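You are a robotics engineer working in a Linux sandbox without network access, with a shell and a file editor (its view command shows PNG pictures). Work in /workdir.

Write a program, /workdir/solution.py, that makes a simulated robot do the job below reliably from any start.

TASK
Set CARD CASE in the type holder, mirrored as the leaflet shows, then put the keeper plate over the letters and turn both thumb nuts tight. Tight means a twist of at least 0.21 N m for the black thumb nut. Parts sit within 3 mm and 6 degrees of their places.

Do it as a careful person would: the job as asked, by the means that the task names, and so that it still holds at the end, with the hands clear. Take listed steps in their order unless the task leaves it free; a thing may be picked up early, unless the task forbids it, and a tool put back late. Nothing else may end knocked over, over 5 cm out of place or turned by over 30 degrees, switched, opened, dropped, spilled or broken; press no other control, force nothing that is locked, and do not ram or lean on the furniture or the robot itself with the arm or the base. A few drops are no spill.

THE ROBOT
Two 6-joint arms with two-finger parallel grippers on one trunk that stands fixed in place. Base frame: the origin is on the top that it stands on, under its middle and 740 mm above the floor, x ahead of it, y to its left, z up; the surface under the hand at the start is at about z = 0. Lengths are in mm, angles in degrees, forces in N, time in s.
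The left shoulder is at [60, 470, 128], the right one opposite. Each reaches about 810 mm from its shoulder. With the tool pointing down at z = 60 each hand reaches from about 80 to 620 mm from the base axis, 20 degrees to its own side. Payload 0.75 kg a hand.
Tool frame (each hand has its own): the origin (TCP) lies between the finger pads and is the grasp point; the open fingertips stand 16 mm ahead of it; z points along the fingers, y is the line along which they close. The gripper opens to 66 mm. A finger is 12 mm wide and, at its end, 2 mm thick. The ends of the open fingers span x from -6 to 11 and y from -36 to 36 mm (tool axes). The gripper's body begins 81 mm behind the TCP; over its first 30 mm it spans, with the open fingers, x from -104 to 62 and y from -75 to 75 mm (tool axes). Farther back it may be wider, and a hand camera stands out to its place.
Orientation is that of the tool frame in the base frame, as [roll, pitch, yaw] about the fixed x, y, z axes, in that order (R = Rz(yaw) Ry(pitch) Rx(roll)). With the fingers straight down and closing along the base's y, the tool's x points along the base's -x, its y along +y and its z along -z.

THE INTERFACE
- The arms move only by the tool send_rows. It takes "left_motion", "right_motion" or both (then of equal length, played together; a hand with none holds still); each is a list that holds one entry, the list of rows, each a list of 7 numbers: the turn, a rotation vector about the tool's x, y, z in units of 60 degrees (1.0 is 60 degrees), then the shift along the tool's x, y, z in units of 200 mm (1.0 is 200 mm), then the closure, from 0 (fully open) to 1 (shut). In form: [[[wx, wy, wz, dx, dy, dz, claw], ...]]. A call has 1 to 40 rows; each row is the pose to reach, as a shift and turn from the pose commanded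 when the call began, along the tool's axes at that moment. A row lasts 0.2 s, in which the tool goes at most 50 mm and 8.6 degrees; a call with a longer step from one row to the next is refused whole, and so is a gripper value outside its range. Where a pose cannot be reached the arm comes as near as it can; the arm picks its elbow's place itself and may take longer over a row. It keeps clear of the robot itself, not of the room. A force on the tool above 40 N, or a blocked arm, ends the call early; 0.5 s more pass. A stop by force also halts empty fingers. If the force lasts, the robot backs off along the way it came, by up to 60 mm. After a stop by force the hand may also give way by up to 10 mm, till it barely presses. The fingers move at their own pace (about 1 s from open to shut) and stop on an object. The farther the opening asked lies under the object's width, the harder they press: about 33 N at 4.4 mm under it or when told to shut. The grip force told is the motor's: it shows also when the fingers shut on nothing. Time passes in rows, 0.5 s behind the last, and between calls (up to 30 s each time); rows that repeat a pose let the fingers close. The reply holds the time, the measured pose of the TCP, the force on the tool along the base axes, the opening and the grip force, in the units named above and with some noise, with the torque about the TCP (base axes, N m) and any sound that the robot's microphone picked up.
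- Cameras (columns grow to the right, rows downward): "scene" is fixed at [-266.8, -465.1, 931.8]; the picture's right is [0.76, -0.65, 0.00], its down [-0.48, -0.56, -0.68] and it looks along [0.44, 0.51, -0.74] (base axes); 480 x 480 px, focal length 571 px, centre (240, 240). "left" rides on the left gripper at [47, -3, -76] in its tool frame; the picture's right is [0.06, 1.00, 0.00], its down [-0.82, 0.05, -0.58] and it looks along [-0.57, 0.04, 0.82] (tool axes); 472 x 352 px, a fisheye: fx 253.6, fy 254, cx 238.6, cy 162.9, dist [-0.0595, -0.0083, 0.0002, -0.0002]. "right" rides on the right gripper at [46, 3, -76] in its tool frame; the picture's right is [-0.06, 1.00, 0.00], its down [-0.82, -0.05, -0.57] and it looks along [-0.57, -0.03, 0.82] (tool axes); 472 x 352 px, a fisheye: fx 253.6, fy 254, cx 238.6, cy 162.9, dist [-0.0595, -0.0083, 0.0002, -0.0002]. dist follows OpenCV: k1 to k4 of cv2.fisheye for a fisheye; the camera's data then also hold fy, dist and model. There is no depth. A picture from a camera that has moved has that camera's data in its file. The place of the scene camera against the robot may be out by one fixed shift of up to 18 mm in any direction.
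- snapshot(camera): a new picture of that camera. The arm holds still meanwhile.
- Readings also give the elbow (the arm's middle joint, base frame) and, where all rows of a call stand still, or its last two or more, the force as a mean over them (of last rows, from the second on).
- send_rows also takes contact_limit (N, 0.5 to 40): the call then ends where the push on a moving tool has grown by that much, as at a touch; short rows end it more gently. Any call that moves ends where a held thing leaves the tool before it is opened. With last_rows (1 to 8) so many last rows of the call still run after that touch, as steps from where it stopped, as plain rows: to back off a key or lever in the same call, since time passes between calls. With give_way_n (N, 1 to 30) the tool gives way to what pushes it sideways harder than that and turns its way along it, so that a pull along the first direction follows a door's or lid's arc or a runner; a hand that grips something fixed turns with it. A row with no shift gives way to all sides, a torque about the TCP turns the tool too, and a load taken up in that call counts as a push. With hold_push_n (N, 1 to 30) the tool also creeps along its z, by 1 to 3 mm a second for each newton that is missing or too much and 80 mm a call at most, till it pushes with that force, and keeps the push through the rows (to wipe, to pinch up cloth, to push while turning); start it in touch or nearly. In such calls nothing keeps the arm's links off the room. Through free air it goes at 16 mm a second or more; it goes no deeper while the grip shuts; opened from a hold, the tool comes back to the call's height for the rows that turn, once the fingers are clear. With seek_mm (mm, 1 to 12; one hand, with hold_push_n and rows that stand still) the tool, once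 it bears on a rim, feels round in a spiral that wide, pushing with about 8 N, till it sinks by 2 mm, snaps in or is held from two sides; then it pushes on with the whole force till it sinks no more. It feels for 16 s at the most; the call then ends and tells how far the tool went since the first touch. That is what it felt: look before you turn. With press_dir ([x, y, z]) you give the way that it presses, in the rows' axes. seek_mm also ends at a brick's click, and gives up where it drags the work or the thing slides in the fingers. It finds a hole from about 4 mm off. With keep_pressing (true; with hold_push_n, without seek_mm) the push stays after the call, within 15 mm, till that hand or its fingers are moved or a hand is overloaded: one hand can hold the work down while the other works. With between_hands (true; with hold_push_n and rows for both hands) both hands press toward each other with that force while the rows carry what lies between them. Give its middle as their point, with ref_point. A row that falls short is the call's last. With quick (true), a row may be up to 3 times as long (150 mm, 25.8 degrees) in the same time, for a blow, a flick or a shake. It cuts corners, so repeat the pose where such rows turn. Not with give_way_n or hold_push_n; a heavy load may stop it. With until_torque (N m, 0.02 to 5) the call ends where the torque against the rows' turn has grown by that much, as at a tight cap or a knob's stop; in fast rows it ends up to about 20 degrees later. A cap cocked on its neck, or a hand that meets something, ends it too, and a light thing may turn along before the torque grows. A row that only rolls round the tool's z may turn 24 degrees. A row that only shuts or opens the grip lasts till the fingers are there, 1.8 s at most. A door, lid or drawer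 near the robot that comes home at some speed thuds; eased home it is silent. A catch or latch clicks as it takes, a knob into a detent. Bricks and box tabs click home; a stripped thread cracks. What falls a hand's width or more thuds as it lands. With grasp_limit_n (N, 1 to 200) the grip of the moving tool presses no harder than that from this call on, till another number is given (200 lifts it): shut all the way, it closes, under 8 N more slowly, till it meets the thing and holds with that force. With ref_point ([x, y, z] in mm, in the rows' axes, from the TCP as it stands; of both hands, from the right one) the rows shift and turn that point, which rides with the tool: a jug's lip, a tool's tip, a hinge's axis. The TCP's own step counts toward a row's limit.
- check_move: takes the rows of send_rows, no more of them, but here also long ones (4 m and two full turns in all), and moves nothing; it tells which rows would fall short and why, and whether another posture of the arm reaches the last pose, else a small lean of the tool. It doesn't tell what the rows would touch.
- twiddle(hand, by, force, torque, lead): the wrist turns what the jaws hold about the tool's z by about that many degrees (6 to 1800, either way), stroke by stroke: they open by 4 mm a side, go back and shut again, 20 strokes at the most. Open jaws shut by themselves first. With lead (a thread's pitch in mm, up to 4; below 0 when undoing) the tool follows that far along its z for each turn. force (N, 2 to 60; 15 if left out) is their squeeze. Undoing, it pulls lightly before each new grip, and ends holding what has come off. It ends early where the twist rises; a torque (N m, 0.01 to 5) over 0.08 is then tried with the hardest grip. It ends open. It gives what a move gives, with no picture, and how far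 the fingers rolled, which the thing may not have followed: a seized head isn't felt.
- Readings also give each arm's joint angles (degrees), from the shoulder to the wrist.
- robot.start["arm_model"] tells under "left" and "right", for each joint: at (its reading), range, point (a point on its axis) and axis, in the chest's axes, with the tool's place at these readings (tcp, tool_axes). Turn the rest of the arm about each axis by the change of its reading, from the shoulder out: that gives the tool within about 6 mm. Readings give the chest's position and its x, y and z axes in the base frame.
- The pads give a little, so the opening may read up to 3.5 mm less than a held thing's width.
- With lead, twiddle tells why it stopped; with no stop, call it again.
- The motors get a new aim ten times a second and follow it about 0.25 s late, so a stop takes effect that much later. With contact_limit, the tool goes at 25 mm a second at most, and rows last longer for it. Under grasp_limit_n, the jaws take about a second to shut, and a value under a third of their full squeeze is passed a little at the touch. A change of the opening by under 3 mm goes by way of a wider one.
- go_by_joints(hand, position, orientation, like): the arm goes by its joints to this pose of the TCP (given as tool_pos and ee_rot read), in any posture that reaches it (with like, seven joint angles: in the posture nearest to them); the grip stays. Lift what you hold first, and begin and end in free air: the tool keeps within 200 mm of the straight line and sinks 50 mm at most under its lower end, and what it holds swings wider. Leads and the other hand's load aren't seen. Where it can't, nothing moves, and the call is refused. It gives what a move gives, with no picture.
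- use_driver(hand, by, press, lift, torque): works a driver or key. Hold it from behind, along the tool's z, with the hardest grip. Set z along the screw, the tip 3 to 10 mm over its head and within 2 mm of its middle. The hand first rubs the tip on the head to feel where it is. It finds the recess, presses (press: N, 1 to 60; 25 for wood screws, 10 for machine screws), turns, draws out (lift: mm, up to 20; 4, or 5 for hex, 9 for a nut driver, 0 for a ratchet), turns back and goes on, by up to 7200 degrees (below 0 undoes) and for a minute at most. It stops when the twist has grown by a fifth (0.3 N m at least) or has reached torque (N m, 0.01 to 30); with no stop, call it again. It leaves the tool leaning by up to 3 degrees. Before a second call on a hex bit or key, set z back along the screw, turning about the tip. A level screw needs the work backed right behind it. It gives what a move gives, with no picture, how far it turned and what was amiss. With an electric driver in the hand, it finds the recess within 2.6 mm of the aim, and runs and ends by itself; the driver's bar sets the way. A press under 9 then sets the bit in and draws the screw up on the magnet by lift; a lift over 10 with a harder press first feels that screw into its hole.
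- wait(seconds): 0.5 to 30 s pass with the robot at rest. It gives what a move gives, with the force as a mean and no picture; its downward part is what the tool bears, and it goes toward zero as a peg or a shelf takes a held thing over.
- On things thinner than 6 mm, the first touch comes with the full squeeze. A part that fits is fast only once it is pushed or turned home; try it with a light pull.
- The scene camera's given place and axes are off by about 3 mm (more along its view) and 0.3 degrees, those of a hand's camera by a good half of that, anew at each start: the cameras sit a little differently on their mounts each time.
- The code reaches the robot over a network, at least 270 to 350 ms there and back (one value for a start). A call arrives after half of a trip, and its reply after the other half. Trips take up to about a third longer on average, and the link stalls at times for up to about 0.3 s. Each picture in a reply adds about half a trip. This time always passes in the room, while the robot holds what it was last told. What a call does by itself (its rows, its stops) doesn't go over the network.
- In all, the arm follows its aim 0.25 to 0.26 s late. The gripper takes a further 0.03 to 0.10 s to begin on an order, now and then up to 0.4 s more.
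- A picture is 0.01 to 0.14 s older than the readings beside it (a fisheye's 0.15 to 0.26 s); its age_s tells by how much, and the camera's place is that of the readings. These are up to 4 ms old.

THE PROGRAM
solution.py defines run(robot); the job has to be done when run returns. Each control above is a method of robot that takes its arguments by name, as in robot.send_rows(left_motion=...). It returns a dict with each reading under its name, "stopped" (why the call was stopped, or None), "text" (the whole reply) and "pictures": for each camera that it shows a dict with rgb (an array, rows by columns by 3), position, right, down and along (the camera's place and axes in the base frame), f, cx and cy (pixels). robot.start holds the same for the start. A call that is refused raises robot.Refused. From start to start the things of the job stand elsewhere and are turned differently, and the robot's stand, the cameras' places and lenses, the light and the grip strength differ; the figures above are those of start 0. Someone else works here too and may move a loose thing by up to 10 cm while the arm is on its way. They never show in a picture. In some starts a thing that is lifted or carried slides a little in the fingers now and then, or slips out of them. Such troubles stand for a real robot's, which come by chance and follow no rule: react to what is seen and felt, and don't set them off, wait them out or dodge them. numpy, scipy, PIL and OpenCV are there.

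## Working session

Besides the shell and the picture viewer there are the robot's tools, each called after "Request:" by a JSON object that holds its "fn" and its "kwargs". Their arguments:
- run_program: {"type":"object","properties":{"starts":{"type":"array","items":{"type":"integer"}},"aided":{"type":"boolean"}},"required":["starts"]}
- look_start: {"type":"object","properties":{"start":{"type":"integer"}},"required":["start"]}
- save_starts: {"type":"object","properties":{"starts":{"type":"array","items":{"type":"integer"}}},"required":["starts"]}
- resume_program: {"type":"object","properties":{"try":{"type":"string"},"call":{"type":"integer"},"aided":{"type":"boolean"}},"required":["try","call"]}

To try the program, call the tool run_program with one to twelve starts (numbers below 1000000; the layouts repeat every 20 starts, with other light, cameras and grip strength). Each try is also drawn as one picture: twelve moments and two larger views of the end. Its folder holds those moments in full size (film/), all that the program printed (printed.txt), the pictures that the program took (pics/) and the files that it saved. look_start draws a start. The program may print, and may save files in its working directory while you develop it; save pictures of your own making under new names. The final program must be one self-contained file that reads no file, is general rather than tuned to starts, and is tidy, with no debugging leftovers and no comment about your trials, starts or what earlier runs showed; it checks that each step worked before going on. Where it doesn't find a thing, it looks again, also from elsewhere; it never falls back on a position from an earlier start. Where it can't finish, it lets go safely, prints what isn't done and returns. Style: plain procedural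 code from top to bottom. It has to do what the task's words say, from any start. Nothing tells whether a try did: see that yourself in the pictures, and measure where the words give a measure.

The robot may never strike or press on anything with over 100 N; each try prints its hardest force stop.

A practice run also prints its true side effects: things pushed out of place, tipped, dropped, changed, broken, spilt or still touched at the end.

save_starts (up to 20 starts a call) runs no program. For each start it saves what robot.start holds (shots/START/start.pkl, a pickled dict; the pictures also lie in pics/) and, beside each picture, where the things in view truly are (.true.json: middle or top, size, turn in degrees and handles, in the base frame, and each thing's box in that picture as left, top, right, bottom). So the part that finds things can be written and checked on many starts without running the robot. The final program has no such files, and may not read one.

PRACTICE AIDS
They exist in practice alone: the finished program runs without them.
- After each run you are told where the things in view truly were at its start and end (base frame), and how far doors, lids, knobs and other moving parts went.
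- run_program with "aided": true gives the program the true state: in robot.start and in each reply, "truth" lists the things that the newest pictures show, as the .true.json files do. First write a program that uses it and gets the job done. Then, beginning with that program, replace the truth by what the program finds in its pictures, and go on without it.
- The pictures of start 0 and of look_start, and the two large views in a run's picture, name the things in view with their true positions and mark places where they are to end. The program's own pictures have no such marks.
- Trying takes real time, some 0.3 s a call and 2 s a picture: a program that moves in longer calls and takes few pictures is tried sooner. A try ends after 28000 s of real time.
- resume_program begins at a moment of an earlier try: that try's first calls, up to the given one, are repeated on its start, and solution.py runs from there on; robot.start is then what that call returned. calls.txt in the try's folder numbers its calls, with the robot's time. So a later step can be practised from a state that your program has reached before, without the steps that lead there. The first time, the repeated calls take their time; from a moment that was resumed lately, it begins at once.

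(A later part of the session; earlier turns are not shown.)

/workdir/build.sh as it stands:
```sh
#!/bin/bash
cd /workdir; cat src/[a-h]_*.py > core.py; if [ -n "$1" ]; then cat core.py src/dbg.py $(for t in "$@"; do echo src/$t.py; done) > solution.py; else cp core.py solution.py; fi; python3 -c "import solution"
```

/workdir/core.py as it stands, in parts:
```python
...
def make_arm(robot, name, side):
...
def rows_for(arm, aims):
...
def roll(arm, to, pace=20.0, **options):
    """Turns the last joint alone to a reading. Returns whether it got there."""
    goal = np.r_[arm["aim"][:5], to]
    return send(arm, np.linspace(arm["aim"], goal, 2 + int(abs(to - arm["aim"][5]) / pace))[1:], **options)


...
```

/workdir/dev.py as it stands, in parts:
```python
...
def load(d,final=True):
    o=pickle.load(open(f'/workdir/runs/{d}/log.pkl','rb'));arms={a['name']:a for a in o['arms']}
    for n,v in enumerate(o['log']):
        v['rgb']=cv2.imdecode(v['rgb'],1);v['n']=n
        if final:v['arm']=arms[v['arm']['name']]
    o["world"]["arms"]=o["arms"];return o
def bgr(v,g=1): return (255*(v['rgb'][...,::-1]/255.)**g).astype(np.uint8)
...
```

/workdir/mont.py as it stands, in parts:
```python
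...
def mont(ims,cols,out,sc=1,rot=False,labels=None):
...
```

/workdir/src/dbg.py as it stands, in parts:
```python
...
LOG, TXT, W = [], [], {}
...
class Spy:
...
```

View /workdir/runs/013_start6/film.png

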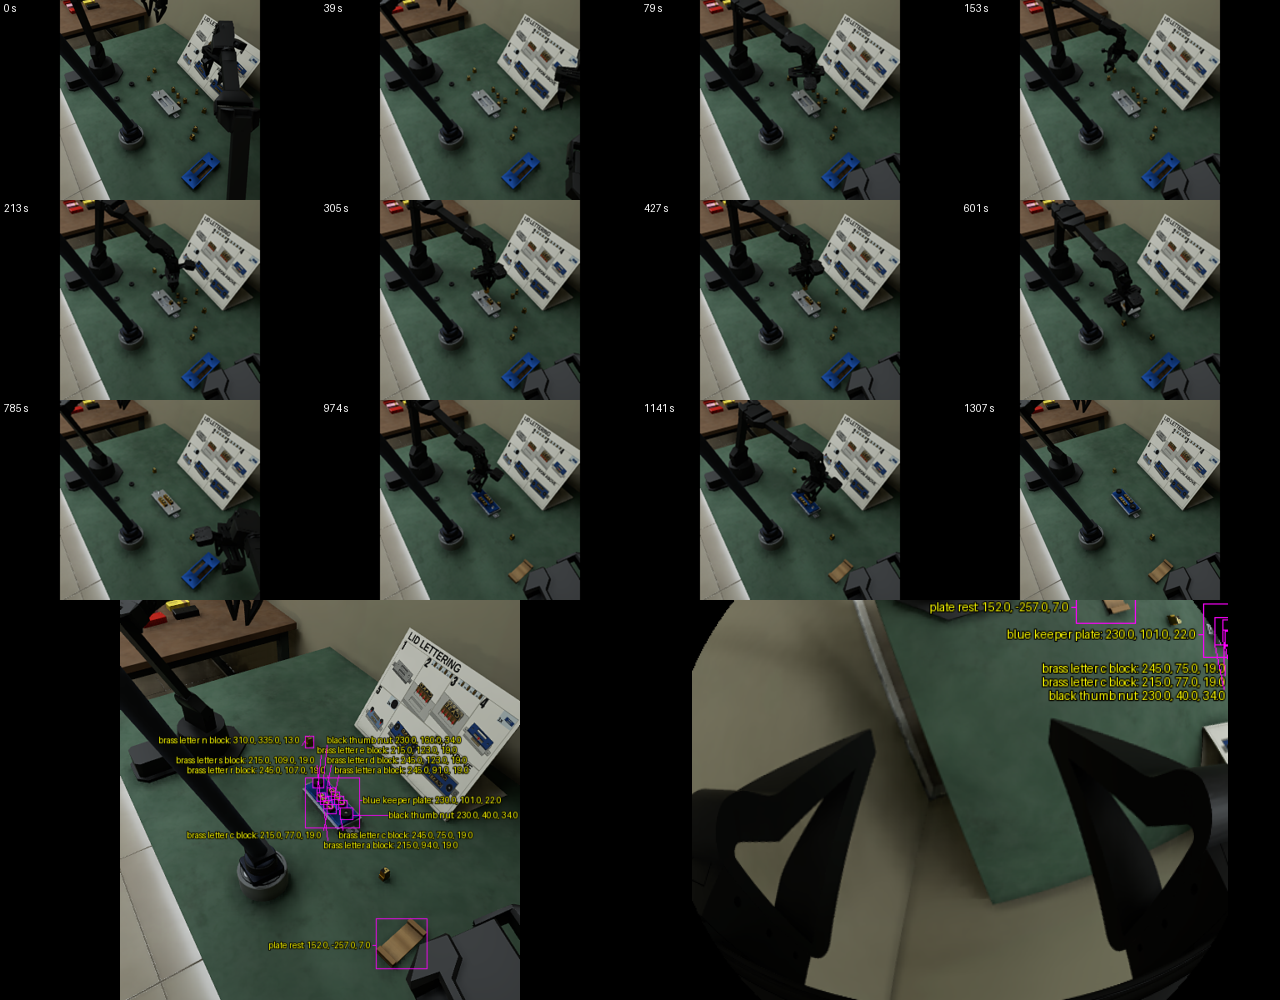

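```bash
cd /workdir && for s in 1 2 5 11; do echo "=== $s"; grep -n -E "SETBACK|STOP|width|relay" runs/013_start$s/say.txt | cut -c1-220 | awk '{k=$0; sub(/^[^\]]*\] /,"",k); if (k!=p) print; p=k}' | head -42; done
```

```text
=== 1
37:[170 p43 317s] relay right [185. -45. -90.]
47:[213 p48 408s] relay right [140. -45. -90.]
111:[413 p68 827s] send_rows STOP stopped in row 10 (left hand): the force on the tool passed its limit at 48 N (the readings are from after the stop); the commanded pose is now the measured one []
113:[418 p68 837s] SETBACK the nut is not on the stud
120:[464 p83 919s] relay right [185.   0.   0.]
130:[496 p87 992s] SETBACK the nut does not go down
150:[607 p118 1209s] check_move STOP None [('left hand would fall short', "row 15, 16, 17, 18, 19, 20 (row 15: the arm would meet the robot's body; short by 16.0 mm and 4.0 degrees; no clear posture reaches the last pose
153:[609 p118 1209s] SETBACK the nut is out of reach
167:[663 p135 1321s] SETBACK the nut does not go down
=== 2
21:[139 p37 267s] relay left [ 260.    0. -120.]
40:[203 p45 394s] relay right [ 110. -240.  -90.]
62:[282 p55 547s] relay left [ 260.    0. -120.]
76:[351 p62 681s] send_rows STOP stopped in row 1 (right hand): the held thing left the tool; the commanded pose is now the measured one []
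77:[351 p62 681s] SETBACK the right arm was stopped on its way
81:[381 p74 743s] SETBACK no such letter is to be seen
=== 5
22:[137 p37 269s] relay left [ 170.    0. -120.]
40:[199 p44 386s] SETBACK the letter does not stand in its place
62:[280 p59 560s] SETBACK the letter does not go into the slot
=== 11
13:[98 p33 182s] relay left [ 215.   60. -120.]
64:[251 p51 494s] relay left [215. -45. 150.]
83:[314 p59 627s] relay left [215.  75. -90.]
101:[371 p66 737s] check_move STOP None [('right hand would fall short', "row 27, 28 (row 27: the arm would meet the robot's body; short by 9.0 mm and 0.0 degrees; no clear posture reaches the last pose from here; it doe
102:[372 p66 737s] check_move STOP None [('right hand would fall short', "row 19, 20, 21, 22 (row 19: the arm would meet the robot's body; short by 23.0 mm and 1.0 degrees; no clear posture reaches the last pose from her
103:[373 p66 737s] check_move STOP None [('right hand would fall short', "row 16 (row 16: the arm would meet the robot's body; short by 4.0 mm and 0.0 degrees; another posture of the arm reaches the last pose)")]
104:[374 p66 737s] check_move STOP None [('right hand would fall short', "row 20, 21, 22 (row 20: the arm would meet the robot's body; short by 3.0 mm and 0.0 degrees; no clear posture reaches the last pose from here; it
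105:[375 p66 737s] check_move STOP None [('right hand would fall short', "row 26, 27 (row 26: the arm would meet the robot's body; short by 10.0 mm and 0.0 degrees; no clear posture reaches the last pose from here; it do
107:[379 p67 748s] send_rows STOP None [('right hand out of reach, approached as far as the arm can', "row 3 (row 3: the arm would meet the robot's body; short by 8.0 mm and 1.0 degrees)")]
108:[379 p67 748s] SETBACK the right arm was stopped on its way
110:[405 p77 796s] check_move STOP None [('right hand would fall short', "row 16, 17, 18, 19, 20 (row 16: the arm would meet the robot's body; short by 8.0 mm and 4.0 degrees; no clear posture reaches the last pose from 
111:[406 p77 796s] check_move STOP None [('right hand would fall short', "row 13, 14, 15, 16, 17 (row 13: the arm would meet the robot's body; short by 13.0 mm and 0.0 degrees; no clear posture reaches the last pose from
112:[407 p77 796s] check_move STOP None [('right hand would fall short', "row 17, 18, 19, 20 (row 17: the arm would meet the robot's body; short by 61.0 mm and 2.0 degrees; no clear posture reaches the last pose from her
113:[408 p77 796s] check_move STOP None [('right hand would fall short', "row 13, 14, 15, 16, 17 (row 13: the arm would meet the robot's body; short by 10.0 mm and 0.0 degrees; no clear posture reaches the last pose from
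114:[409 p77 796s] check_move STOP None [('right hand would fall short', "row 16, 17, 18, 19, 20 (row 16: the arm would meet the robot's body; short by 8.0 mm and 5.0 degrees; no clear posture reaches the last pose from 
115:[410 p77 796s] check_move STOP None [('right hand would fall short', "row 19, 20, 21, 22 (row 19: the arm would meet the robot's body; short by 51.0 mm and 1.0 degrees; no clear posture reaches the last pose from her
116:[411 p77 796s] check_move STOP None [('right hand would fall short', "row 17, 18, 19, 20 (row 17: the arm would meet the robot's body; short by 27.0 mm and 1.0 degrees; no clear posture reaches the last pose from her
117:[412 p77 796s] check_move STOP None [('right hand would fall short', "row 14, 15, 16, 17, 18 (row 14: the arm would meet the robot's body; short by 10.0 mm and 0.0 degrees; no clear posture reaches the last pose from
118:[413 p77 796s] check_move STOP None [('right hand would fall short', "row 14, 15, 16, 17, 18 (row 14: the arm would meet the robot's body; short by 15.0 mm and 1.0 degrees; no clear posture reaches the last pose from
119:[414 p77 796s] check_move STOP None [('right hand would fall short', "row 13, 14, 15, 16, 17 (row 13: the arm would meet the robot's body; short by 12.0 mm and 0.0 degrees; no clear posture reaches the last pose from
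120:[415 p77 796s] check_move STOP None [('right hand would fall short', "row 16, 17, 18, 19, 20 (row 16: the arm would meet the robot's body; short by 7.0 mm and 4.0 degrees; no clear posture reaches the last pose from 
121:[416 p77 796s] check_move STOP None [('right hand would fall short', "row 13, 14, 15, 16, 17 (row 13: the arm would meet the robot's body; short by 6.0 mm and 0.0 degrees; no clear posture reaches the last pose from 
122:[417 p77 796s] check_move STOP None [('right hand would fall short', "row 18, 19, 20, 21 (row 18: the arm would meet the robot's body; short by 45.0 mm and 1.0 degrees; no clear posture reaches the last pose from her
123:[418 p77 796s] check_move STOP None [('right hand would fall short', "row 17, 18, 19, 20 (row 17: the arm would meet the robot's body; short by 13.0 mm and 0.0 degrees; no clear posture reaches the last pose from her
124:[419 p77 796s] check_move STOP None [('right hand would fall short', "row 16, 17, 18, 19, 20 (row 16: the arm would meet the robot's body; short by 11.0 mm and 7.0 degrees; no clear posture reaches the last pose from
125:[420 p77 796s] check_move STOP None [('right hand would fall short', "row 19 (row 19: the arm would meet the robot's body; short by 12.0 mm and 0.0 degrees; another posture of the arm reaches the last pose)")]
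126:[421 p77 796s] check_move STOP None [('right hand would fall short', "row 13, 14, 15, 16, 17 (row 13: the arm would meet the robot's body; short by 15.0 mm and 1.0 degrees; no clear posture reaches the last pose from
127:[422 p77 796s] check_move STOP None [('right hand would fall short', "row 15, 16, 17, 18, 19, 20 (row 15: the arm would meet the robot's body; short by 8.0 mm and 1.0 degrees; no clear posture reaches the last pose f
128:[423 p77 796s] check_move STOP None [('right hand would fall short', "row 14, 15, 16, 17 (row 14: the arm would meet the robot's body; short by 60.0 mm and 2.0 degrees; no clear posture reaches the last pose from her
129:[424 p77 796s] check_move STOP None [('right hand would fall short', "row 13, 14, 15, 16 (row 13: the arm would meet the robot's body; short by 34.0 mm and 1.0 degrees; no clear posture reaches the last pose from her
130:[424 p77 796s] SETBACK the plate is out of reach
132:[447 p87 846s] check_move STOP None [('right hand would fall short', "row 16, 17, 18, 19, 20 (row 16: the arm would meet the robot's body; short by 7.0 mm and 4.0 degrees; no clear posture reaches the last pose from 
133:[448 p87 846s] check_move STOP None [('right hand would fall short', "row 13, 14, 15, 16, 17 (row 13: the arm would meet the robot's body; short by 11.0 mm and 0.0 degrees; no clear posture reaches the last pose from
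134:[449 p87 846s] check_move STOP None [('right hand would fall short', "row 17, 18, 19, 20 (row 17: the arm would meet the robot's body; short by 57.0 mm and 2.0 degrees; no clear posture reaches the last pose from her
135:[450 p87 846s] check_move STOP None [('right hand would fall short', "row 13, 14, 15, 16, 17 (row 13: the arm would meet the robot's body; short by 9.0 mm and 0.0 degrees; no clear posture reaches the last pose from 
136:[451 p87 846s] check_move STOP None [('right hand would fall short', "row 16, 17, 18, 19, 20 (row 16: the arm would meet the robot's body; short by 6.0 mm and 3.0 degrees; no clear posture reaches the last pose from 
137:[452 p87 846s] check_move STOP None [('right hand would fall short', "row 19, 20, 21, 22 (row 19: the arm would meet the robot's body; short by 47.0 mm and 1.0 degrees; no clear posture reaches the last pose from her
138:[453 p87 846s] check_move STOP None [('right hand would fall short', "row 17, 18, 19, 20 (row 17: the arm would meet the robot's body; short by 19.0 mm and 0.0 degrees; no clear posture reaches the last pose from her
139:[454 p87 846s] check_move STOP None [('right hand would fall short', "row 14, 15, 16, 17, 18 (row 14: the arm would meet the robot's body; short by 9.0 mm and 0.0 degrees; no clear posture reaches the last pose from 
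140:[455 p87 846s] check_move STOP None [('right hand would fall short', "row 14, 15, 16, 17, 18 (row 14: the arm would meet the robot's body; short by 14.0 mm and 1.0 degrees; no clear posture reaches the last pose from
141:[456 p87 846s] check_move STOP None [('right hand would fall short', "row 13, 14, 15, 16, 17 (row 13: the arm would meet the robot's body; short by 11.0 mm and 0.0 degrees; no clear posture reaches the last pose from
142:[457 p87 846s] check_move STOP None [('right hand would fall short', "row 16, 17, 18, 19, 20 (row 16: the arm would meet the robot's body; short by 6.0 mm and 3.0 degrees; no clear posture reaches the last pose from 
```

```bash
cd /workdir && grep -A200 "locate plate" runs/013_start6/say.txt | cut -c1-200 | head -120; cat runs/013_start6/printed.txt; ls runs/013_start6
```

```text
[400 p74 788s] locate plate 0.76 [ 1.27  2.07 -1.59  0.37  0.48  1.34]
[408 p75 807s] holder 0.41 [ 0.18 -0.4  -0.53 -0.05]
[410 p76 810s] in hand plate 0.63 [-0.44 -0.04 -0.57  0.05  0.75  0.11] [ 3.76 -0.05 17.49] 55.4
[416 p76 820s] work in 1.5 [-0.53  0.8  19.6 ]
[417 p76 824s] work in 2.5 [-0.34 -0.5  13.72]
[418 p76 826s] work in 1.5 [-0.34 -0.2  12.32]
[419 p76 831s] work in 2.5 [-0.44  0.2   5.73]
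[420 p76 833s] work in 1.5 [-0.05  0.3   1.52]
[424 p77 839s] plate laid 0.73 [ 0.04 -0.82 -0.33 -0.35  0.39 -0.08]
[426 p77 846s] check_move STOP None [('left hand would fall short', "row 17, 18, 19, 20, 21 (row 17: the arm would meet the robot's body; short by 37.0 mm and 3.0 degrees; no clear posture reaches the
[427 p77 846s] check_move STOP None [('left hand would fall short', "row 17, 18, 19, 20, 21 (row 17: the arm would meet the robot's body; short by 37.0 mm and 3.0 degrees; no clear posture reaches the
[428 p77 846s] check_move STOP None [('left hand would fall short', "row 17, 18, 19, 20, 21 (row 17: the arm would meet the robot's body; short by 37.0 mm and 3.0 degrees; no clear posture reaches the
[428 p77 846s] SETBACK the nut is out of reach
[453 p88 899s] read None [(0.77, 'P'), (0.72, 'R')] [ 102.91 -253.19  -35.  ]
[456 p89 903s] read None [(0.77, 'P'), (0.7, 'R')] [ 104.41 -252.37  -40.  ]
[459 p90 908s] read None [(0.78, 'P'), (0.71, 'R')] [ 193.19 -263.21  140.  ]
[462 p91 912s] read None [(0.78, 'P'), (0.67, 'R')] [ 194.98 -263.41  140.  ]
[462 p91 912s] [('N', 314.0, 333.0), ('P', 214.0, -125.0), (None, 186.0, -250.0), (None, 112.0, -262.0), ('nut', 156.0, 308.0), ('nut', 44.0, 248.0)]
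[466 p92 923s] locate nut 0.59 [ 0.83 -0.89 -0.   -0.   -0.   -0.  ]
[475 p93 938s] in hand nut 0.48 [-0.73 -0.1   1.75  0.    0.    0.  ] [ 1.45 -0.1  24.89] 26.4
[478 p94 942s] holder 0.28 [-0.06  0.18 -0.4  -0.05]
[484 p94 952s] work in 1.5 [-1.56 -1.31 10.66]
[485 p94 956s] work in 2.5 [-1.02 -1.91 10.95]
[486 p94 961s] work in 3.5 [-0.97 -2.04 11.  ]
[487 p94 965s] work in 4.5 [-1.05 -1.99 11.06]
[488 p94 969s] work in 5.5 [-1.92 -0.5  10.89]
[498 p94 986s] hold [ 0.12 -0.83  0.98] 26.7 8.6
[499 p94 991s] stroke -150.0 150.0 298.96 True 0.06
[504 p94 1002s] hold [ 0.44 -0.81  0.87] 26.7 9.0
[505 p94 1007s] stroke -150.0 150.0 598.36 True 0.08
[509 p94 1016s] hold [0.17 0.45 0.01] 27.1 8.8
[510 p94 1024s] stroke -150.0 150.0 897.79 True 0.13
[513 p94 1032s] hold [ 0.27 -0.81 -0.32] 26.7 9.5
[514 p94 1037s] stroke -150.0 150.0 1196.65 True 0.08
[518 p94 1046s] hold [ 0.16  0.94 -0.45] 27.1 8.9
[519 p94 1051s] stroke -150.0 150.0 1495.64 True 0.13
[526 p94 1064s] hold [ 0.2  -0.04 -0.73] 27.1 8.3
[527 p94 1070s] stroke -150.0 150.0 1794.83 True 0.09
[533 p94 1081s] hold [ 0.38 -0.46 -0.3 ] 27.1 8.7
[534 p94 1088s] stroke -150.0 150.0 2093.85 True 0.09
[537 p94 1096s] hold [ 0.43 -1.17 -0.27] 27.1 9.0
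[538 p94 1100s] send_rows STOP stopped in row 9 (left hand): the torque grew by the amount asked; the commanded pose is now the measured one []
[538 p94 1100s] stroke -150.0 150.0 2259.81 False 0.15
[541 p94 1106s] hold [0.09 0.29 0.13] 26.7 28.9
[542 p94 1107s]   twist -43.82 0.32
[543 p94 1108s]   twist -42.37 0.38
[544 p94 1109s]   twist -40.52 0.44
[548 p95 1115s] nut 1.0 [ 0.08 -0.59 -0.55]
[551 p96 1119s] locate nut 0.58 [ 1.48  1.96 -0.   -0.   -0.   -0.  ]
[561 p97 1136s] in hand nut 0.44 [-1.19  0.11  2.8  -0.    0.    0.  ] [-1.88  0.11 24.82] 26.1
[564 p98 1141s] holder 0.21 [-0.65 -1.61 -0.03 -0.11]
[567 p98 1147s] work in 1.5 [0.98 0.06 9.45]
[576 p98 1159s] hold [ 0.08  0.81 -0.45] 26.7 8.8
[577 p98 1163s] stroke -150.0 150.0 298.92 True 0.08
[580 p98 1171s] hold [-0.15  0.31 -0.01] 26.7 9.0
[581 p98 1177s] stroke -150.0 150.0 597.92 True 0.08
[588 p98 1190s] hold [-0.34 -0.82 -0.34] 26.7 9.0
[589 p98 1195s] stroke -150.0 150.0 896.71 True 0.08
[596 p98 1208s] hold [-0.    0.15 -0.69] 26.7 9.6
[597 p98 1214s] stroke -150.0 150.0 1195.99 True 0.06
[601 p98 1223s] hold [-0.08  0.45 -0.17] 26.7 8.4
[602 p98 1229s] stroke -150.0 150.0 1494.95 True 0.11
[609 p98 1242s] hold [-0.09  0.73 -1.12] 26.7 8.9
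[610 p98 1246s] stroke -150.0 150.0 1794.19 True 0.1
[617 p98 1259s] hold [-0.11  0.24 -0.3 ] 26.7 9.1
[618 p98 1263s] stroke -150.0 150.0 2093.25 True 0.09
[622 p98 1272s] hold [ 0.01  0.85 -0.29] 26.7 9.2
[623 p98 1276s] send_rows STOP stopped in row 6 (left hand): the torque grew by the amount asked; the commanded pose is now the measured one []
[623 p98 1276s] stroke -150.0 150.0 2194.24 False 0.23
[630 p98 1286s] hold [ 1.02  1.42 -0.52] 26.1 32.8
[631 p98 1287s]   twist -45.98 0.28
[632 p98 1288s]   twist -43.92 0.28
[633 p98 1290s]   twist -42.3 0.33
[634 p98 1291s]   twist -40.25 0.4
[635 p98 1292s]   twist -37.93 0.39
[636 p98 1293s]   twist -36.43 0.45
[640 p99 1299s] nut 0.69 [ 0.29  0.47 -2.79]
calls.txt
film
film.png
log.pkl
pics
printed.txt
say.txt
solution.py
```

```bash
cd /workdir && sed -n 88,170p runs/013_start1/say.txt | grep -v "read None" | cut -c1-190
```

```text
[337 p64 653s] work in 1.5 [-0.    0.33 10.09]
[338 p64 655s] work in 1.5 [-0.03  0.44  0.4 ]
[342 p65 661s] plate laid 0.72 [-0.05 -0.45 -0.94 -0.39  0.49 -0.05]
[346 p66 672s] locate nut 0.55 [ 3.59 -2.12 -0.    0.   -0.    0.  ]
[351 p67 682s] in hand nut 0.61 [-1.69  0.01  2.85 -0.    0.    0.  ] [-1.48  0.01 25.88] 26.7
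[354 p68 686s] holder 0.28 [ 0.65  0.04 -0.33  0.06]
[358 p68 694s] work in 1.5 [ 0.16 -0.66  8.17]
[367 p68 705s] hold [ 0.05 -0.7   0.06] 26.7 8.9
[368 p68 712s] stroke -150.0 150.0 299.37 True 0.08
[375 p68 724s] hold [-0.18 -0.71  0.47] 26.7 9.1
[376 p68 730s] stroke -150.0 150.0 598.55 True 0.07
[380 p68 739s] hold [ 0.09 -0.22  0.51] 26.7 9.3
[381 p68 744s] stroke -150.0 150.0 897.92 True 0.16
[388 p68 756s] hold [ 0.3   2.49 -0.63] 26.7 9.3
[389 p68 763s] stroke -150.0 150.0 1197.46 True 0.15
[394 p68 773s] hold [0.14 0.68 0.45] 26.7 8.8
[395 p68 779s] stroke -150.0 150.0 1497.11 True 0.1
[400 p68 789s] hold [ 0.31  0.99 -0.3 ] 26.7 9.3
[401 p68 795s] stroke -150.0 150.0 1796.55 True 0.15
[404 p68 803s] hold [0.16 0.49 0.29] 26.7 9.6
[405 p68 806s] stroke -150.0 150.0 2096.11 True 0.08
[410 p68 816s] hold [0.04 0.99 0.53] 26.7 8.9
[411 p68 822s] stroke -150.0 150.0 2395.1 True 0.25
[413 p68 827s] send_rows STOP stopped in row 10 (left hand): the force on the tool passed its limit at 48 N (the readings are from after the stop); the commanded pose is now the measured one
[418 p68 837s] hold [16.7  20.42  4.48] 18.3 0.1
[418 p68 837s] SETBACK the nut is not on the stud
[455 p82 902s] [('N', 352.0, 285.0), ('P', 256.0, -176.0), (None, 166.0, -298.0), (None, 240.0, -300.0), ('nut', 406.0, -246.0), ('nut', -56.0, -566.0)]
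[458 p83 907s] locate nut 0.52 [ 0.89 -1.36 -0.    0.   -0.    0.  ]
[464 p83 919s] relay right [185.   0.   0.]
[467 p84 924s] in hand nut 0.38 [-1.68 -0.62  2.39  0.    0.   -0.  ] [-0.54 -0.62 24.98] 26.0
[476 p85 947s] locate nut 0.62 [-1.03  1.35 -0.   -0.   -0.   -0.  ]
[485 p86 962s] in hand nut 0.66 [-1.07 -0.05  2.29  0.    0.    0.  ] [-2.32 -0.05 23.29] 26.7
[488 p87 965s] holder 0.28 [ 0.59 -0.11 -0.43  0.01]
[491 p87 971s] work in 1.5 [-0.7  -0.01 13.19]
[492 p87 975s] work in 2.5 [-0.01 -1.38 13.46]
[493 p87 979s] work in 3.5 [-0.15 -1.05 13.43]
[494 p87 984s] work in 4.5 [-1.02 -0.57 13.34]
[495 p87 988s] work in 5.5 [-2.22  0.23 13.21]
[496 p87 992s] SETBACK the nut does not go down
[539 p101 1070s] [('N', 352.0, 285.0), ('P', 256.0, -176.0), (None, 240.0, -300.0), (None, 164.0, -298.0), ('nut', 108.0, 242.0), ('nut', -56.0, -566.0)]
[543 p102 1081s] locate nut 0.52 [ 0.93  0.51 -0.   -0.    0.   -0.  ]
[549 p103 1092s] in hand nut 0.61 [-1.34 -0.07  2.33  0.    0.    0.  ] [-0.98 -0.07 24.37] 26.7
[552 p104 1095s] holder 0.29 [ 0.38  0.08 -0.36 -0.1 ]
[558 p104 1105s] work in 1.5 [-0.07 -0.86 13.17]
[559 p104 1109s] work in 2.5 [ 0.66 -1.94 13.38]
[560 p104 1113s] work in 3.5 [ 0.83 -2.24 13.45]
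[561 p104 1117s] work in 4.5 [ 0.98 -2.44 13.41]
[562 p104 1122s] work in 5.5 [ 0.52 -1.05 13.43]
[563 p104 1126s] SETBACK the nut does not go down
[605 p118 1203s] [('N', 352.0, 285.0), ('P', 256.0, -176.0), (None, 240.0, -298.0), (None, 164.0, -300.0), ('nut', 108.0, 242.0), ('nut', -44.0, 426.0)]
[607 p118 1209s] check_move STOP None [('left hand would fall short', "row 15, 16, 17, 18, 19, 20 (row 15: the arm would meet the robot's body; short by 16.0 mm and 4.0 degrees; no clear pos
[608 p118 1209s] check_move STOP None [('left hand would fall short', "row 15, 16, 17, 18, 19, 20 (row 15: the arm would meet the robot's body; short by 16.0 mm and 4.0 degrees; no clear pos
[609 p118 1209s] check_move STOP None [('left hand would fall short', "row 15, 16, 17, 18, 19, 20 (row 15: the arm would meet the robot's body; short by 16.0 mm and 4.0 degrees; no clear pos
[609 p118 1209s] SETBACK the nut is out of reach
[644 p132 1271s] [('N', 352.0, 285.0), ('P', 256.0, -176.0), (None, 240.0, -300.0), (None, 164.0, -298.0), ('nut', 108.0, 242.0), ('nut', -56.0, -566.0)]
[648 p133 1282s] locate nut 0.5 [ 1.78 -0.25 -0.   -0.   -0.    0.  ]
[653 p134 1291s] in hand nut 0.59 [-0.45 -0.03  2.46  0.    0.    0.  ] [-1.23 -0.03 24.71] 26.7
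[656 p135 1295s] holder 0.29 [ 0.25 -0.   -0.27 -0.01]
[658 p135 1300s] work in 1.5 [-0.68 -0.64 13.04]
[659 p135 1304s] work in 2.5 [ 0.62 -2.03 12.94]
[660 p135 1308s] work in 3.5 [ 1.29 -3.16 13.2 ]
[661 p135 1312s] work in 4.5 [ 0.43 -2.45 13.13]
[662 p135 1317s] work in 5.5 [-0.13 -1.93 13.08]
[663 p135 1321s] SETBACK the nut does not go down
```

```bash
cd /workdir && sed -n 11,66p runs/013_start5/say.txt | cut -c1-190; sed -n 72,80p runs/013_start2/say.txt | cut -c1-190
```

```text
[95 p33 178s] read None [(0.92, 'C'), (0.73, 'D')] [341.07 329.45  20.  ]
[95 p33 178s] [('N', 404.0, 235.0), ('C', 372.0, -217.0), ('P', 312.0, -226.0), ('C', 341.0, 329.0), ('E', 368.0, 134.0), ('A', 294.0, -145.0), ('S', 390.0, 274.0), ('D', 244.0, -97.0), ('R'
[100 p34 194s] read D [(0.96, 'D'), (0.79, 'C')] [243.82 -96.59  41.68]
[113 p35 219s] holder 0.41 [ 0.12 -0.01 -0.23 -0.01]
[113 p35 219s] in hand letter 0.82 [-1.1  -0.15  3.47  0.02 -0.12 -0.  ] [ 5.   -0.16 34.69] 14.0
[119 p35 229s]   at [-0.74  4.43 11.27  0.2   3.23 -0.19] [0.4 1.2 1.6]
[120 p35 231s]   at [ 0.15  3.95  6.6  -0.23  3.85  0.17] [-7.8 -7.8 -0.5]
[121 p35 233s]   at [ 0.24  4.64 -0.61 -0.13  1.    0.34] [ 5.9  8.1 -2.3]
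[122 p35 235s]   at [ 0.27 -0.4  -0.42 -0.29  0.08 -0.07] [-5.4 -8.4 -0.7]
[126 p36 241s] seated? D 0.92 [2.  0.5]
[130 p37 255s] read R [(0.95, 'R'), (0.73, 'P')] [260.05 190.86  52.09]
[137 p37 269s] relay left [ 170.    0. -120.]
[141 p38 279s] in hand letter 0.82 [-1.24  0.14  2.11 -0.05 -0.3   0.05] [ 2.13  0.17 34.87] 13.9
[150 p39 302s] read R [(0.97, 'R'), (0.77, 'P')] [ 170.51    0.95 -119.81]
[159 p40 319s] holder 0.39 [ 0.05  0.3  -0.28  0.01]
[159 p40 319s] in hand letter 0.84 [-0.37 -0.21  2.17 -0.06  0.45  0.05] [ 4.43 -0.17 34.45] 13.9
[166 p40 330s]   at [-2.42  6.52  8.78 -0.41  3.71  0.12] [-1.8 -2.2  2.7]
[167 p40 332s]   at [ 0.21  3.94  6.61 -0.14  3.81  0.35] [-3.7 -2.5  0.9]
[168 p40 335s]   at [ 0.6   5.07 -0.24 -0.01  1.26  0.02] [ 6.8  7.4 -2. ]
[169 p40 337s]   at [ 0.56 -0.32  0.33 -0.1   0.25  0.1 ] [-4.6 -7.3 -0.4]
[173 p41 343s] seated? R 0.95 [ 2.5 -0.5]
[176 p42 347s] read A [(0.96, 'A'), (0.73, 'P')] [ 294.31 -144.46 -105.69]
[186 p43 364s] holder 0.33 [ 0.28  0.2  -0.27  0.01]
[186 p43 364s] in hand letter 0.84 [-2.04 -0.23  4.24 -0.04 -0.15  0.03] [ 5.41 -0.21 36.56] 14.0
[192 p43 374s]   at [-2.21  3.84  9.62  0.08  3.43 -0.06] [0.6 1.3 0.9]
[193 p43 376s]   at [-0.12  4.57  3.58 -0.05  3.76  0.22] [-3.7 -2.8 -0.4]
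[194 p43 378s]   at [ 0.28  4.01 -1.99  0.15  1.02  0.57] [ 5.7  7.1 -1.9]
[195 p43 380s]   at [-0.17  0.99 -2.18 -0.32  0.2   0.28] [-3.9 -5.8 -0.7]
[199 p44 386s] seated? A 0.97 [ 5.  -0.5]
[199 p44 386s] SETBACK the letter does not stand in its place
[225 p55 441s] read None [(0.98, 'A'), (0.78, 'P')] [ 319.54 -394.12   45.  ]
[225 p55 441s] [('N', 404.0, 235.0), ('C', 372.0, -217.0), ('E', 368.0, 134.0), ('C', 341.0, 329.0), ('S', 390.0, 274.0), ('A', 320.0, -394.0), ('P', 312.0, -226.0), ('nut', 150.0, -56.0), (
[228 p56 449s] read A [(0.97, 'A'), (0.77, 'P')] [ 320.57 -393.78   43.44]
[238 p57 473s] holder 0.35 [ 0.31  0.34 -0.17  0.03]
[238 p57 473s] in hand letter 0.7 [ 0.36 -0.08  3.72 -0.02 -1.22  0.03] [ 6.15 -0.06 35.42] 14.0
[245 p57 486s]   at [ 0.27 -0.48 25.32  1.69  2.59  0.13] [ 1.3  0.5 19.3]
[246 p57 489s]   at [ 2.18 -3.71 25.07  1.85  2.5   0.6 ] [-6.  -8.  15.4]
[247 p57 491s]   at [ 3.11 -3.78 25.24  1.83  2.62  0.8 ] [-7.3 -8.2 17. ]
[249 p57 498s]   at [ 4.72 -3.58 25.11  2.99 -0.48  0.05] [ 1.   2.1 17.9]
[252 p58 502s] holder 0.35 [ 0.07  0.09 -0.32  0.02]
[252 p58 502s] in hand letter 0.81 [-2.98 -0.17  3.26  0.01  5.    0.02] [ 6.24 -0.24 38.01] 14.0
[260 p58 516s]   at [-0.04  1.13 22.64  1.08  2.64  0.28] [ 0.2  0.  20.6]
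[261 p58 519s]   at [ 2.05 -2.9  22.33  1.56  2.92  0.47] [-5.5 -5.1 17. ]
[262 p58 521s]   at [ 3.26 -4.2  22.43  1.53  2.74  0.8 ] [-4.9 -4.4 16.1]
[264 p58 528s]   at [ 3.99 -2.24 22.62  2.17 -0.47  0.1 ] [ 2.6  3.7 12.7]
[267 p59 531s] holder 0.32 [ 0.45  0.09 -0.26  0.01]
[267 p59 531s] in hand letter 0.71 [-0.95 -0.04 -0.9   0.07  3.82 -0.02] [ 7.8  -0.33 36.61] 14.0
[275 p59 546s]   at [ 1.13 -0.29 22.99  1.81  3.01 -0.25] [ 0.8 -0.3 22.1]
[276 p59 548s]   at [ 3.05 -2.97 22.8   1.44  2.59  0.53] [-2.7 -1.5 18.7]
[277 p59 551s]   at [ 4.61 -4.83 22.78  1.63  2.58  0.53] [-4.5 -4.2 17.8]
[279 p59 558s]   at [ 5.69 -2.96 22.9   2.66 -0.66 -0.39] [ 3.7  4.  12.9]
[280 p59 560s] SETBACK the letter does not go into the slot
[313 p70 629s] read None [(0.98, 'A'), (0.75, 'P')] [ 211.18 -300.95 -120.  ]
[313 p70 629s] [('N', 404.0, 235.0), ('C', 372.0, -217.0), ('E', 368.0, 134.0), ('C', 341.0, 329.0), ('P', 312.0, -226.0), ('S', 390.0, 274.0), ('A', 211.0, -301.0), ('nut', 150.0, -56.0), (
[316 p71 633s] read A [(0.96, 'A'), (0.74, 'P')] [ 211.75 -300.61 -120.16]
[324 p72 648s] holder 0.33 [ 0.32  0.4  -0.1   0.03]
[325 p60 628s] read A [(0.97, 'A'), (0.74, 'P')] [190.01 145.09 -71.58]
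[329 p60 638s] relay left [ 260.    0. -120.]
[332 p61 641s] in hand letter 0.79 [-0.62  0.11  2.61  0.01 -0.47  0.03] [ 1.41  0.11 35.33] 13.9
[341 p62 665s] read A [(0.97, 'A'), (0.72, 'P')] [ 261.21    0.82 -120.02]
[351 p62 681s] send_rows STOP stopped in row 1 (right hand): the held thing left the tool; the commanded pose is now the measured one []
[351 p62 681s] SETBACK the right arm was stopped on its way
[378 p73 739s] read None [(0.75, 'P'), (0.7, 'R')] [249.44  28.01 160.  ]
[381 p74 743s] read None [(0.76, 'P'), (0.7, 'R')] [248.93  26.6  160.  ]
[381 p74 743s] [(None, 240.0, 24.0), ('N', 256.0, 183.0), ('C', 124.0, 261.0), ('P', 162.0, -277.0), ('nut', 14.0, 120.0), ('nut', 208.0, -256.0)]
```

```bash
cd /workdir && cat dev.py mont.py && sed -n 408,420p runs/013_start1/calls.txt && python3 -c "
from dev import *
from mont import mont
ims=[];labs=[]
for r,ns in (('013_start0',[52,53,75,76,91,41]),('013_start2',[72,73])):
    d=load(r)
    for n in ns:
        v=d['log'][n]; ims.append(bgr(v)[60:200,170:310]); labs.append(r[-6:]+' %d'%n)
        if n in (52,75,72): print([t for t in v['truth'] if 'letter' in str(t) and t.get('middle',t.get('center',[0,0,13]))[2]<11])
mont(ims,4,'v/a.png',2.4,0,labs)
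"
```

```text
from core import *
import core,pickle,glob,sys,json
from mont import mont
np.set_printoptions(suppress=True,linewidth=200,precision=2)
def load(d,final=True):
    o=pickle.load(open(f'/workdir/runs/{d}/log.pkl','rb'));arms={a['name']:a for a in o['arms']}
    for n,v in enumerate(o['log']):
        v['rgb']=cv2.imdecode(v['rgb'],1);v['n']=n
        if final:v['arm']=arms[v['arm']['name']]
    o["world"]["arms"]=o["arms"];return o
def bgr(v,g=1): return (255*(v['rgb'][...,::-1]/255.)**g).astype(np.uint8)
def paint(v):
    classify(v);im=np.zeros(v['rgb'].shape,np.uint8);im[v['clear']]=60
    for k,c in dict(table=(0,110,0),grey=(220,220,220),brass=(0,200,255),blue=(255,0,0),black=(255,0,255)).items(): im[v[k]]=c
    return im
def overlay(v,seen,E,sc=3,marks=None,pad=12,g=1):
    uv=project(v,apply(seen,E[:,:3]));im=cv2.resize(bgr(v,g),None,fx=sc,fy=sc,interpolation=cv2.INTER_CUBIC)
    for k,u in enumerate(uv): cv2.circle(im,tuple(np.round((u+.5)*sc-.5).astype(int).tolist()),1,(0,0,255) if marks is None or marks[k] else (255,0,0),-1)
    a=np.maximum((uv.min(0)-pad)*sc,0).astype(int);b=((uv.max(0)+pad)*sc).astype(int)
    return im[a[1]:b[1],a[0]:b[0]]
def finger_pts(w):
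    P=np.vstack([np.linspace(a,b,n) for a,b,n in (((-1.29,-0.07,16.3),(-19.39,4.96,-34),20),((-1.29,-0.07,16.3),(8.59,-0.07,16.3),5),((8.59,1.84,16.3),(16.54,19.59,-24),20))])+(0,w/2,0)
    return np.vstack([P,P*(1,-1,1)])
def dots(v,sets,sc=3,box=(150,20,330,200),g=.7):
    im=cv2.resize(bgr(v,g),None,fx=sc,fy=sc,interpolation=cv2.INTER_CUBIC)
    for X,c in zip(sets,((0,0,255),(255,0,0),(0,255,0),(255,0,255))):
        for u in project(v,X): cv2.circle(im,tuple(np.round((u+.5)*sc-.5).astype(int).tolist()),1,c,-1)
    return im[box[1]*sc:box[3]*sc,box[0]*sc:box[2]*sc]
core.say=lambda *a:print(*[np.round(x,2) if isinstance(x,float) else x for x in a])
import sys,glob,cv2,numpy as np
def mont(ims,cols,out,sc=1,rot=False,labels=None):
    o=[]
    H=max(i.shape[0] for i in ims);W=max(i.shape[1] for i in ims)
    for k,im in enumerate(ims):
        if im.ndim==2: im=cv2.cvtColor(im,cv2.COLOR_GRAY2BGR)
        if rot: im=im[::-1,::-1]
        c=np.zeros((H,W,3),np.uint8);c[:im.shape[0],:im.shape[1]]=im
        c=cv2.resize(c,None,fx=sc,fy=sc,interpolation=cv2.INTER_CUBIC if sc>=1 else cv2.INTER_AREA)
        if labels: cv2.putText(c,str(labels[k]),(3,13),0,0.45,(0,255,255),1)
        o.append(c)
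    while len(o)%cols:o.append(o[0]*0)
    cv2.imwrite(out,np.vstack([np.hstack(o[i:i+cols]) for i in range(0,len(o),cols)]))
if __name__=='__main__':
    d,out,cols,sc,rot=sys.argv[1:6]
    fs=[f for n in sys.argv[6:] for f in sorted(glob.glob(f'{d}/pics/{int(n):03d}_*.png'))]
    mont([cv2.imread(f) for f in fs],int(cols),out,float(sc),int(rot),[f.split('/')[-1] for f in fs])
408 813.4 s send_rows
409 814.6 s send_rows
410 816.4 s send_rows
411 822.2 s send_rows
412 824.1 s send_rows
413 826.8 s send_rows
414 828.8 s send_rows
415 830.9 s send_rows
416 832.9 s send_rows
417 834.9 s send_rows
418 836.8 s send_rows
419 838.4 s send_rows
420 840.7 s send_rows
[]
[]
[]
```

View /workdir/v/a.png

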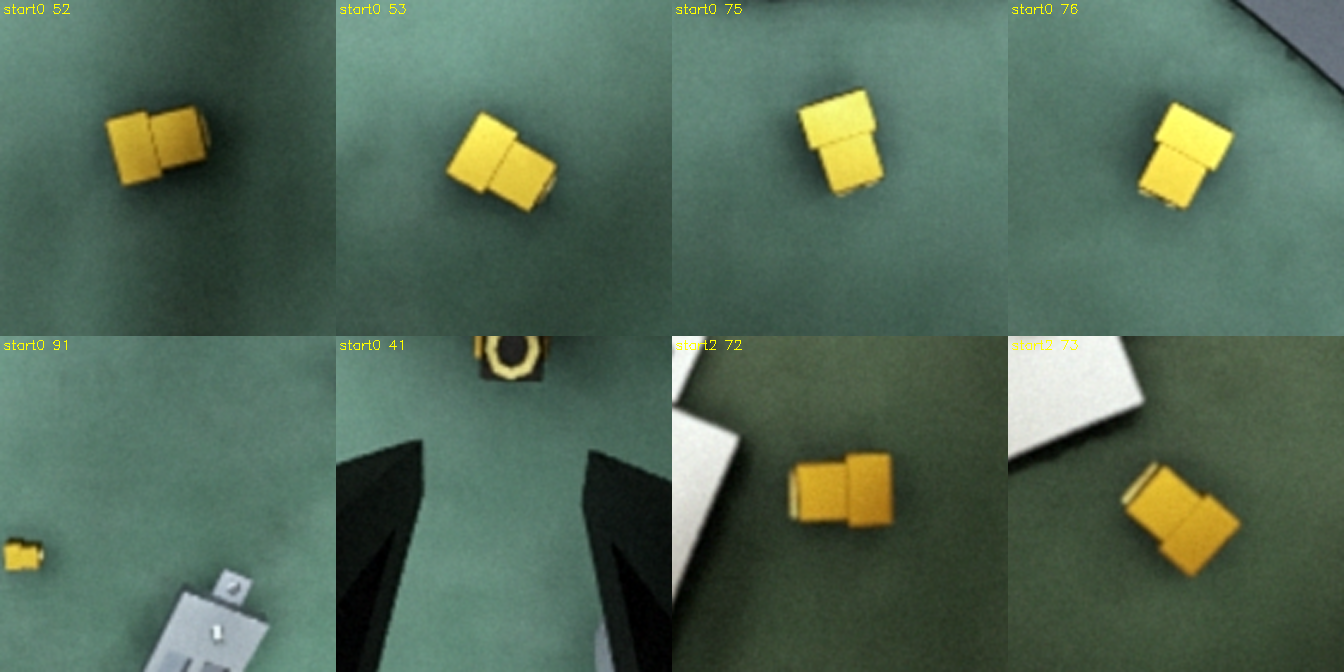

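```bash
cd /workdir && python3 -c "
from dev import *
d=load('013_start0')
for t in d['log'][52]['truth']: print(t)
d=load('013_start2')
for t in d['log'][72]['truth'][:3]: print(t)
" | cut -c1-420
```

```text
{'name': 'brass letter c block', 'centre': [82.0, 156.0, 8.0], 'size': [16.0, 19.0, 26.0], 'yaw': 86.0, 'tilt': 90, 'foot_top_z': [0.0, 16.0]}
{'name': 'brass letter a block', 'centre': [102.0, 69.0, 13.0], 'size': [17.0, 19.0, 26.0], 'yaw': 142.0, 'tilt': 0, 'foot_top_z': [0.0, 27.0]}
{'name': 'brass letter r block', 'centre': [188.0, 445.0, 13.0], 'size': [15.0, 19.0, 26.0], 'yaw': 13.0, 'tilt': 0, 'foot_top_z': [0.0, 27.0]}
{'name': 'brass letter d block', 'centre': [123.0, -121.0, 13.0], 'size': [16.0, 19.0, 26.0], 'yaw': 70.0, 'tilt': 0, 'foot_top_z': [0.0, 27.0]}
{'name': 'brass letter c block', 'centre': [319.0, 71.0, 13.0], 'size': [16.0, 19.0, 26.0], 'yaw': 107.0, 'tilt': 0, 'foot_top_z': [0.0, 27.0]}
{'name': 'brass letter a block', 'centre': [300.0, -9.0, 13.0], 'size': [17.0, 19.0, 26.0], 'yaw': -175.0, 'tilt': 0, 'foot_top_z': [0.0, 27.0]}
{'name': 'brass letter s block', 'centre': [175.0, -43.0, 13.0], 'size': [14.0, 19.0, 26.0], 'yaw': -72.0, 'tilt': 0, 'foot_top_z': [0.0, 27.0]}
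{'name': 'brass letter e block', 'centre': [233.0, 368.0, 13.0], 'size': [13.0, 19.0, 26.0], 'yaw': -156.0, 'tilt': 0, 'foot_top_z': [0.0, 27.0]}
{'name': 'blue keeper plate', 'centre': [268.0, -257.0, 18.0], 'size': [152.0, 56.0, 8.0], 'yaw': -4.0, 'tilt': 0, 'foot_top_z': [14.0, 22.0]}
{'name': 'black thumb nut', 'centre': [260.0, -46.0, 8.0], 'size': [28.0, 28.0, 15.0], 'yaw': -177.0, 'tilt': 0, 'foot_top_z': [0.0, 15.0]}
{'name': 'black thumb nut', 'centre': [329.0, 252.0, 8.0], 'size': [28.0, 28.0, 15.0], 'yaw': 96.0, 'tilt': 0, 'foot_top_z': [0.0, 15.0]}
{'name': 'brass letter n block', 'centre': [310.0, 335.0, 13.0], 'size': [17.0, 19.0, 26.0], 'yaw': -94.0, 'tilt': 0, 'foot_top_z': [0.0, 27.0]}
{'name': 'brass letter p block', 'centre': [215.0, -125.0, 13.0], 'size': [14.0, 19.0, 26.0], 'yaw': -85.0, 'tilt': 0, 'foot_top_z': [0.0, 27.0]}
{'name': 'leaflet', 'centre': [489.0, 102.0, 133.0], 'size': [420.0, 193.0, 265.0], 'yaw': -94.0, 'tilt': 0, 'foot_top_z': [0.0, 265.0]}
{'name': 'plate rest', 'centre': [268.0, -257.0, 7.0], 'size': [40.0, 94.0, 14.0], 'yaw': -95.0, 'tilt': 0, 'foot_top_z': [0.0, 14.0]}
{'name': 'brass letter c block', 'centre': [128.0, 264.0, 13.0], 'size': [16.0, 19.0, 26.0], 'yaw': 29.0, 'tilt': 0, 'foot_top_z': [0.0, 27.0]}
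{'name': 'brass letter a block', 'centre': [195.0, -57.0, 19.0], 'size': [17.0, 19.0, 26.0], 'yaw': -90.0, 'tilt': 0, 'foot_top_z': [6.0, 33.0]}
{'name': 'brass letter r block', 'centre': [195.0, -41.0, 19.0], 'size': [15.0, 19.0, 26.0], 'yaw': -90.0, 'tilt': 0, 'foot_top_z': [6.0, 33.0]}
```

```bash
cd /workdir && cat > src/t4.py <<'EOF'
def run(robot):
    robot = Spy(robot); W['world'] = {}
    arm = make_arm2(robot, "left", 1)
    def show(tag):
        r = arm['reply']; print(tag, r['left_joint angles'], arm['read'], r['left_tool_pos'], r['left_ee_rot'], r['left_wrist_force'], r['left_gripper_width'], r.get('stopped'))
    show('start')
    arm['opening'] = 37; arm['aim'] = arm['read'].copy()
    goal = np.r_[arm['aim'][:5], -45]
    aims = np.linspace(arm['aim'], goal, 11)[1:]
    rows = rows_for(arm, aims)
    print(np.array(rows['left_motion'][0])[-3:]*[60,60,60,200,200,200,1])
    print(robot.check_move(**rows)['text'][:300])
    roll(arm, -45.0); show('rolled')
    print(arm['reply']['text'][:900])
def make_arm2(robot, name, side):
    robot.start = dict(robot.start); robot.start['pictures'] = robot.snapshot(camera=name)['pictures']
    robot.start.setdefault('chest position', [0,0,128])
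    return make_arm(robot, name, side)
EOF
./build.sh t4
```

```text
(no output)
```

Request:
{"fn": "resume_program", "kwargs": {"try": "013_start1", "call": 412}}

```text
start 1: the program ran to its end; ended at 828 s after 3 calls; force stops 1, the hardest at 47 N; side effects: type nut0 is still touched; picture: runs/014_start1/film.png
truly, at the start (base frame, mm): brass letter c block middle [331.0, 213.0, 13.0], turned 177.0 degrees; brass letter a block middle [182.0, 16.0, 13.0], turned -164.0 degrees; brass letter r block middle [296.0, 228.0, 13.0], turned -82.0 degrees; brass letter d block middle [316.0, -100.0, 13.0], turned 63.0 degrees; brass letter c block middle [188.0, -164.0, 13.0], turned -84.0 degrees; brass letter a block middle [344.0, 129.0, 13.0], turned -157.0 degrees; brass letter s block middle [160.0, 254.0, 13.0], turned 18.0 degrees; brass letter e block middle [393.0, 245.0, 13.0], turned 10.0 degrees; blue keeper plate middle [212.0, -297.0, 18.0], turned 1.0 degrees; black thumb nut middle [301.0, 424.0, 8.0], turned -161.0 degrees; black thumb nut middle [416.0, -247.0, 8.0], turned 104.0 degrees; brass letter p block middle [265.0, -175.0, 13.0], turned -85.0 degrees; brass letter n block middle [360.0, 285.0, 13.0], turned -94.0 degrees; leaflet middle [539.0, 78.0, 133.0], turned -97.0 degrees; plate rest middle [212.0, -297.0, 7.0], turned -90.0 degrees
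truly, at the end (base frame, mm): brass letter c block middle [295.0, 25.0, 19.0], turned -90.0 degrees; brass letter a block middle [265.0, 44.0, 19.0], turned -90.0 degrees; brass letter r block middle [295.0, 57.0, 19.0], turned -90.0 degrees; brass letter d block middle [295.0, 73.0, 19.0], turned -90.0 degrees; brass letter c block middle [265.0, 27.0, 19.0], turned -90.0 degrees; brass letter a block middle [295.0, 41.0, 19.0], turned -90.0 degrees; brass letter s block middle [265.0, 59.0, 19.0], turned -90.0 degrees; brass letter e block middle [265.0, 73.0, 19.0], turned -90.0 degrees; blue keeper plate middle [280.0, 51.0, 22.0], turned -91.0 degrees; black thumb nut middle [280.0, 110.0, 34.0], turned 133.0 degrees; black thumb nut middle [416.0, -247.0, 8.0], turned 104.0 degrees; brass letter n block middle [360.0, 285.0, 13.0], turned -94.0 degrees; leaflet middle [539.0, 78.0, 133.0], turned -97.0 degrees; brass letter p block middle [265.0, -175.0, 13.0], turned -85.0 degrees; plate rest middle [212.0, -297.0, 7.0], turned -90.0 degrees
start [56.8, 18.7, 0.0, 99.2, 2.1, 57.5, -149.4] [-56.81  18.75  99.21  -2.12  57.54 149.36] [292.1, 103.8, 53.3] [176.1, -2.9, -25.0] [-0.4, 1.5, -0.1] 36.9 None
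[[  -0.      0.   -155.48    0.      0.      0.      0.44]
 [   0.      0.   -174.92    0.      0.      0.      0.44]
 [  -0.      0.   -194.36    0.      0.      0.      0.44]]
every row is in reach
rolled [54.5, 18.0, 0.0, 100.5, 0.3, 60.7, 18.5] [-54.53  17.97 100.56  -0.29  60.64 -18.59] [300.5, 131.0, 52.0] [-179.5, 0.7, 144.2] [0.6, 5.1, 1.0] 36.0 stopped in row 10 (left hand): the force on the tool passed its limit at 47 N (the readings are from after the stop); the commanded pose is now the measured one
clock: 827.7
left_tool_pos: [300.5, 131.0, 52.0]
left_ee_rot: [-179.5, 0.7, 144.2]
left_wrist_force: [0.6, 5.1, 1.0]
left_torque: [0.15, 0.42, 0.03]
left_gripper_width: 36.0
left_grasp_force: 0.0
left_joint angles: [54.5, 18.0, 0.0, 100.5, 0.3, 60.7, 18.5]
left_elbow: [146.9, 347.9, 394.8]
right_tool_pos: [261.4, -519.3, 317.5]
right_ee_rot: [176.4, -6.0, 168.0]
right_wrist_force: [-0.8, 0.0, -0.5]
right_torque: [-0.02, 0.02, -0.03]
right_gripper_width: 66.0
right_grasp_force: 0.0
right_joint angles: [-16.7, -22.2, 0.0, 95.3, 3.3, 113.2, -3.4]
right_elbow: [4.3, -453.0, 427.9]
left joints allow a turn about the tool's z of: [180.0, -170.0]
chest position: [0.0, -0.1, 128.0]
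chest axes: [[1.0, 0.0, 0.0], [0.0, 1.0, 0.0], [0.0, 0.0, 1.0]]
stops so far: 1, the hardest at 47 N
stopped in row 10 (left hand): the force on the tool passed its limit at 47 N (the readings are from after the stop)
```

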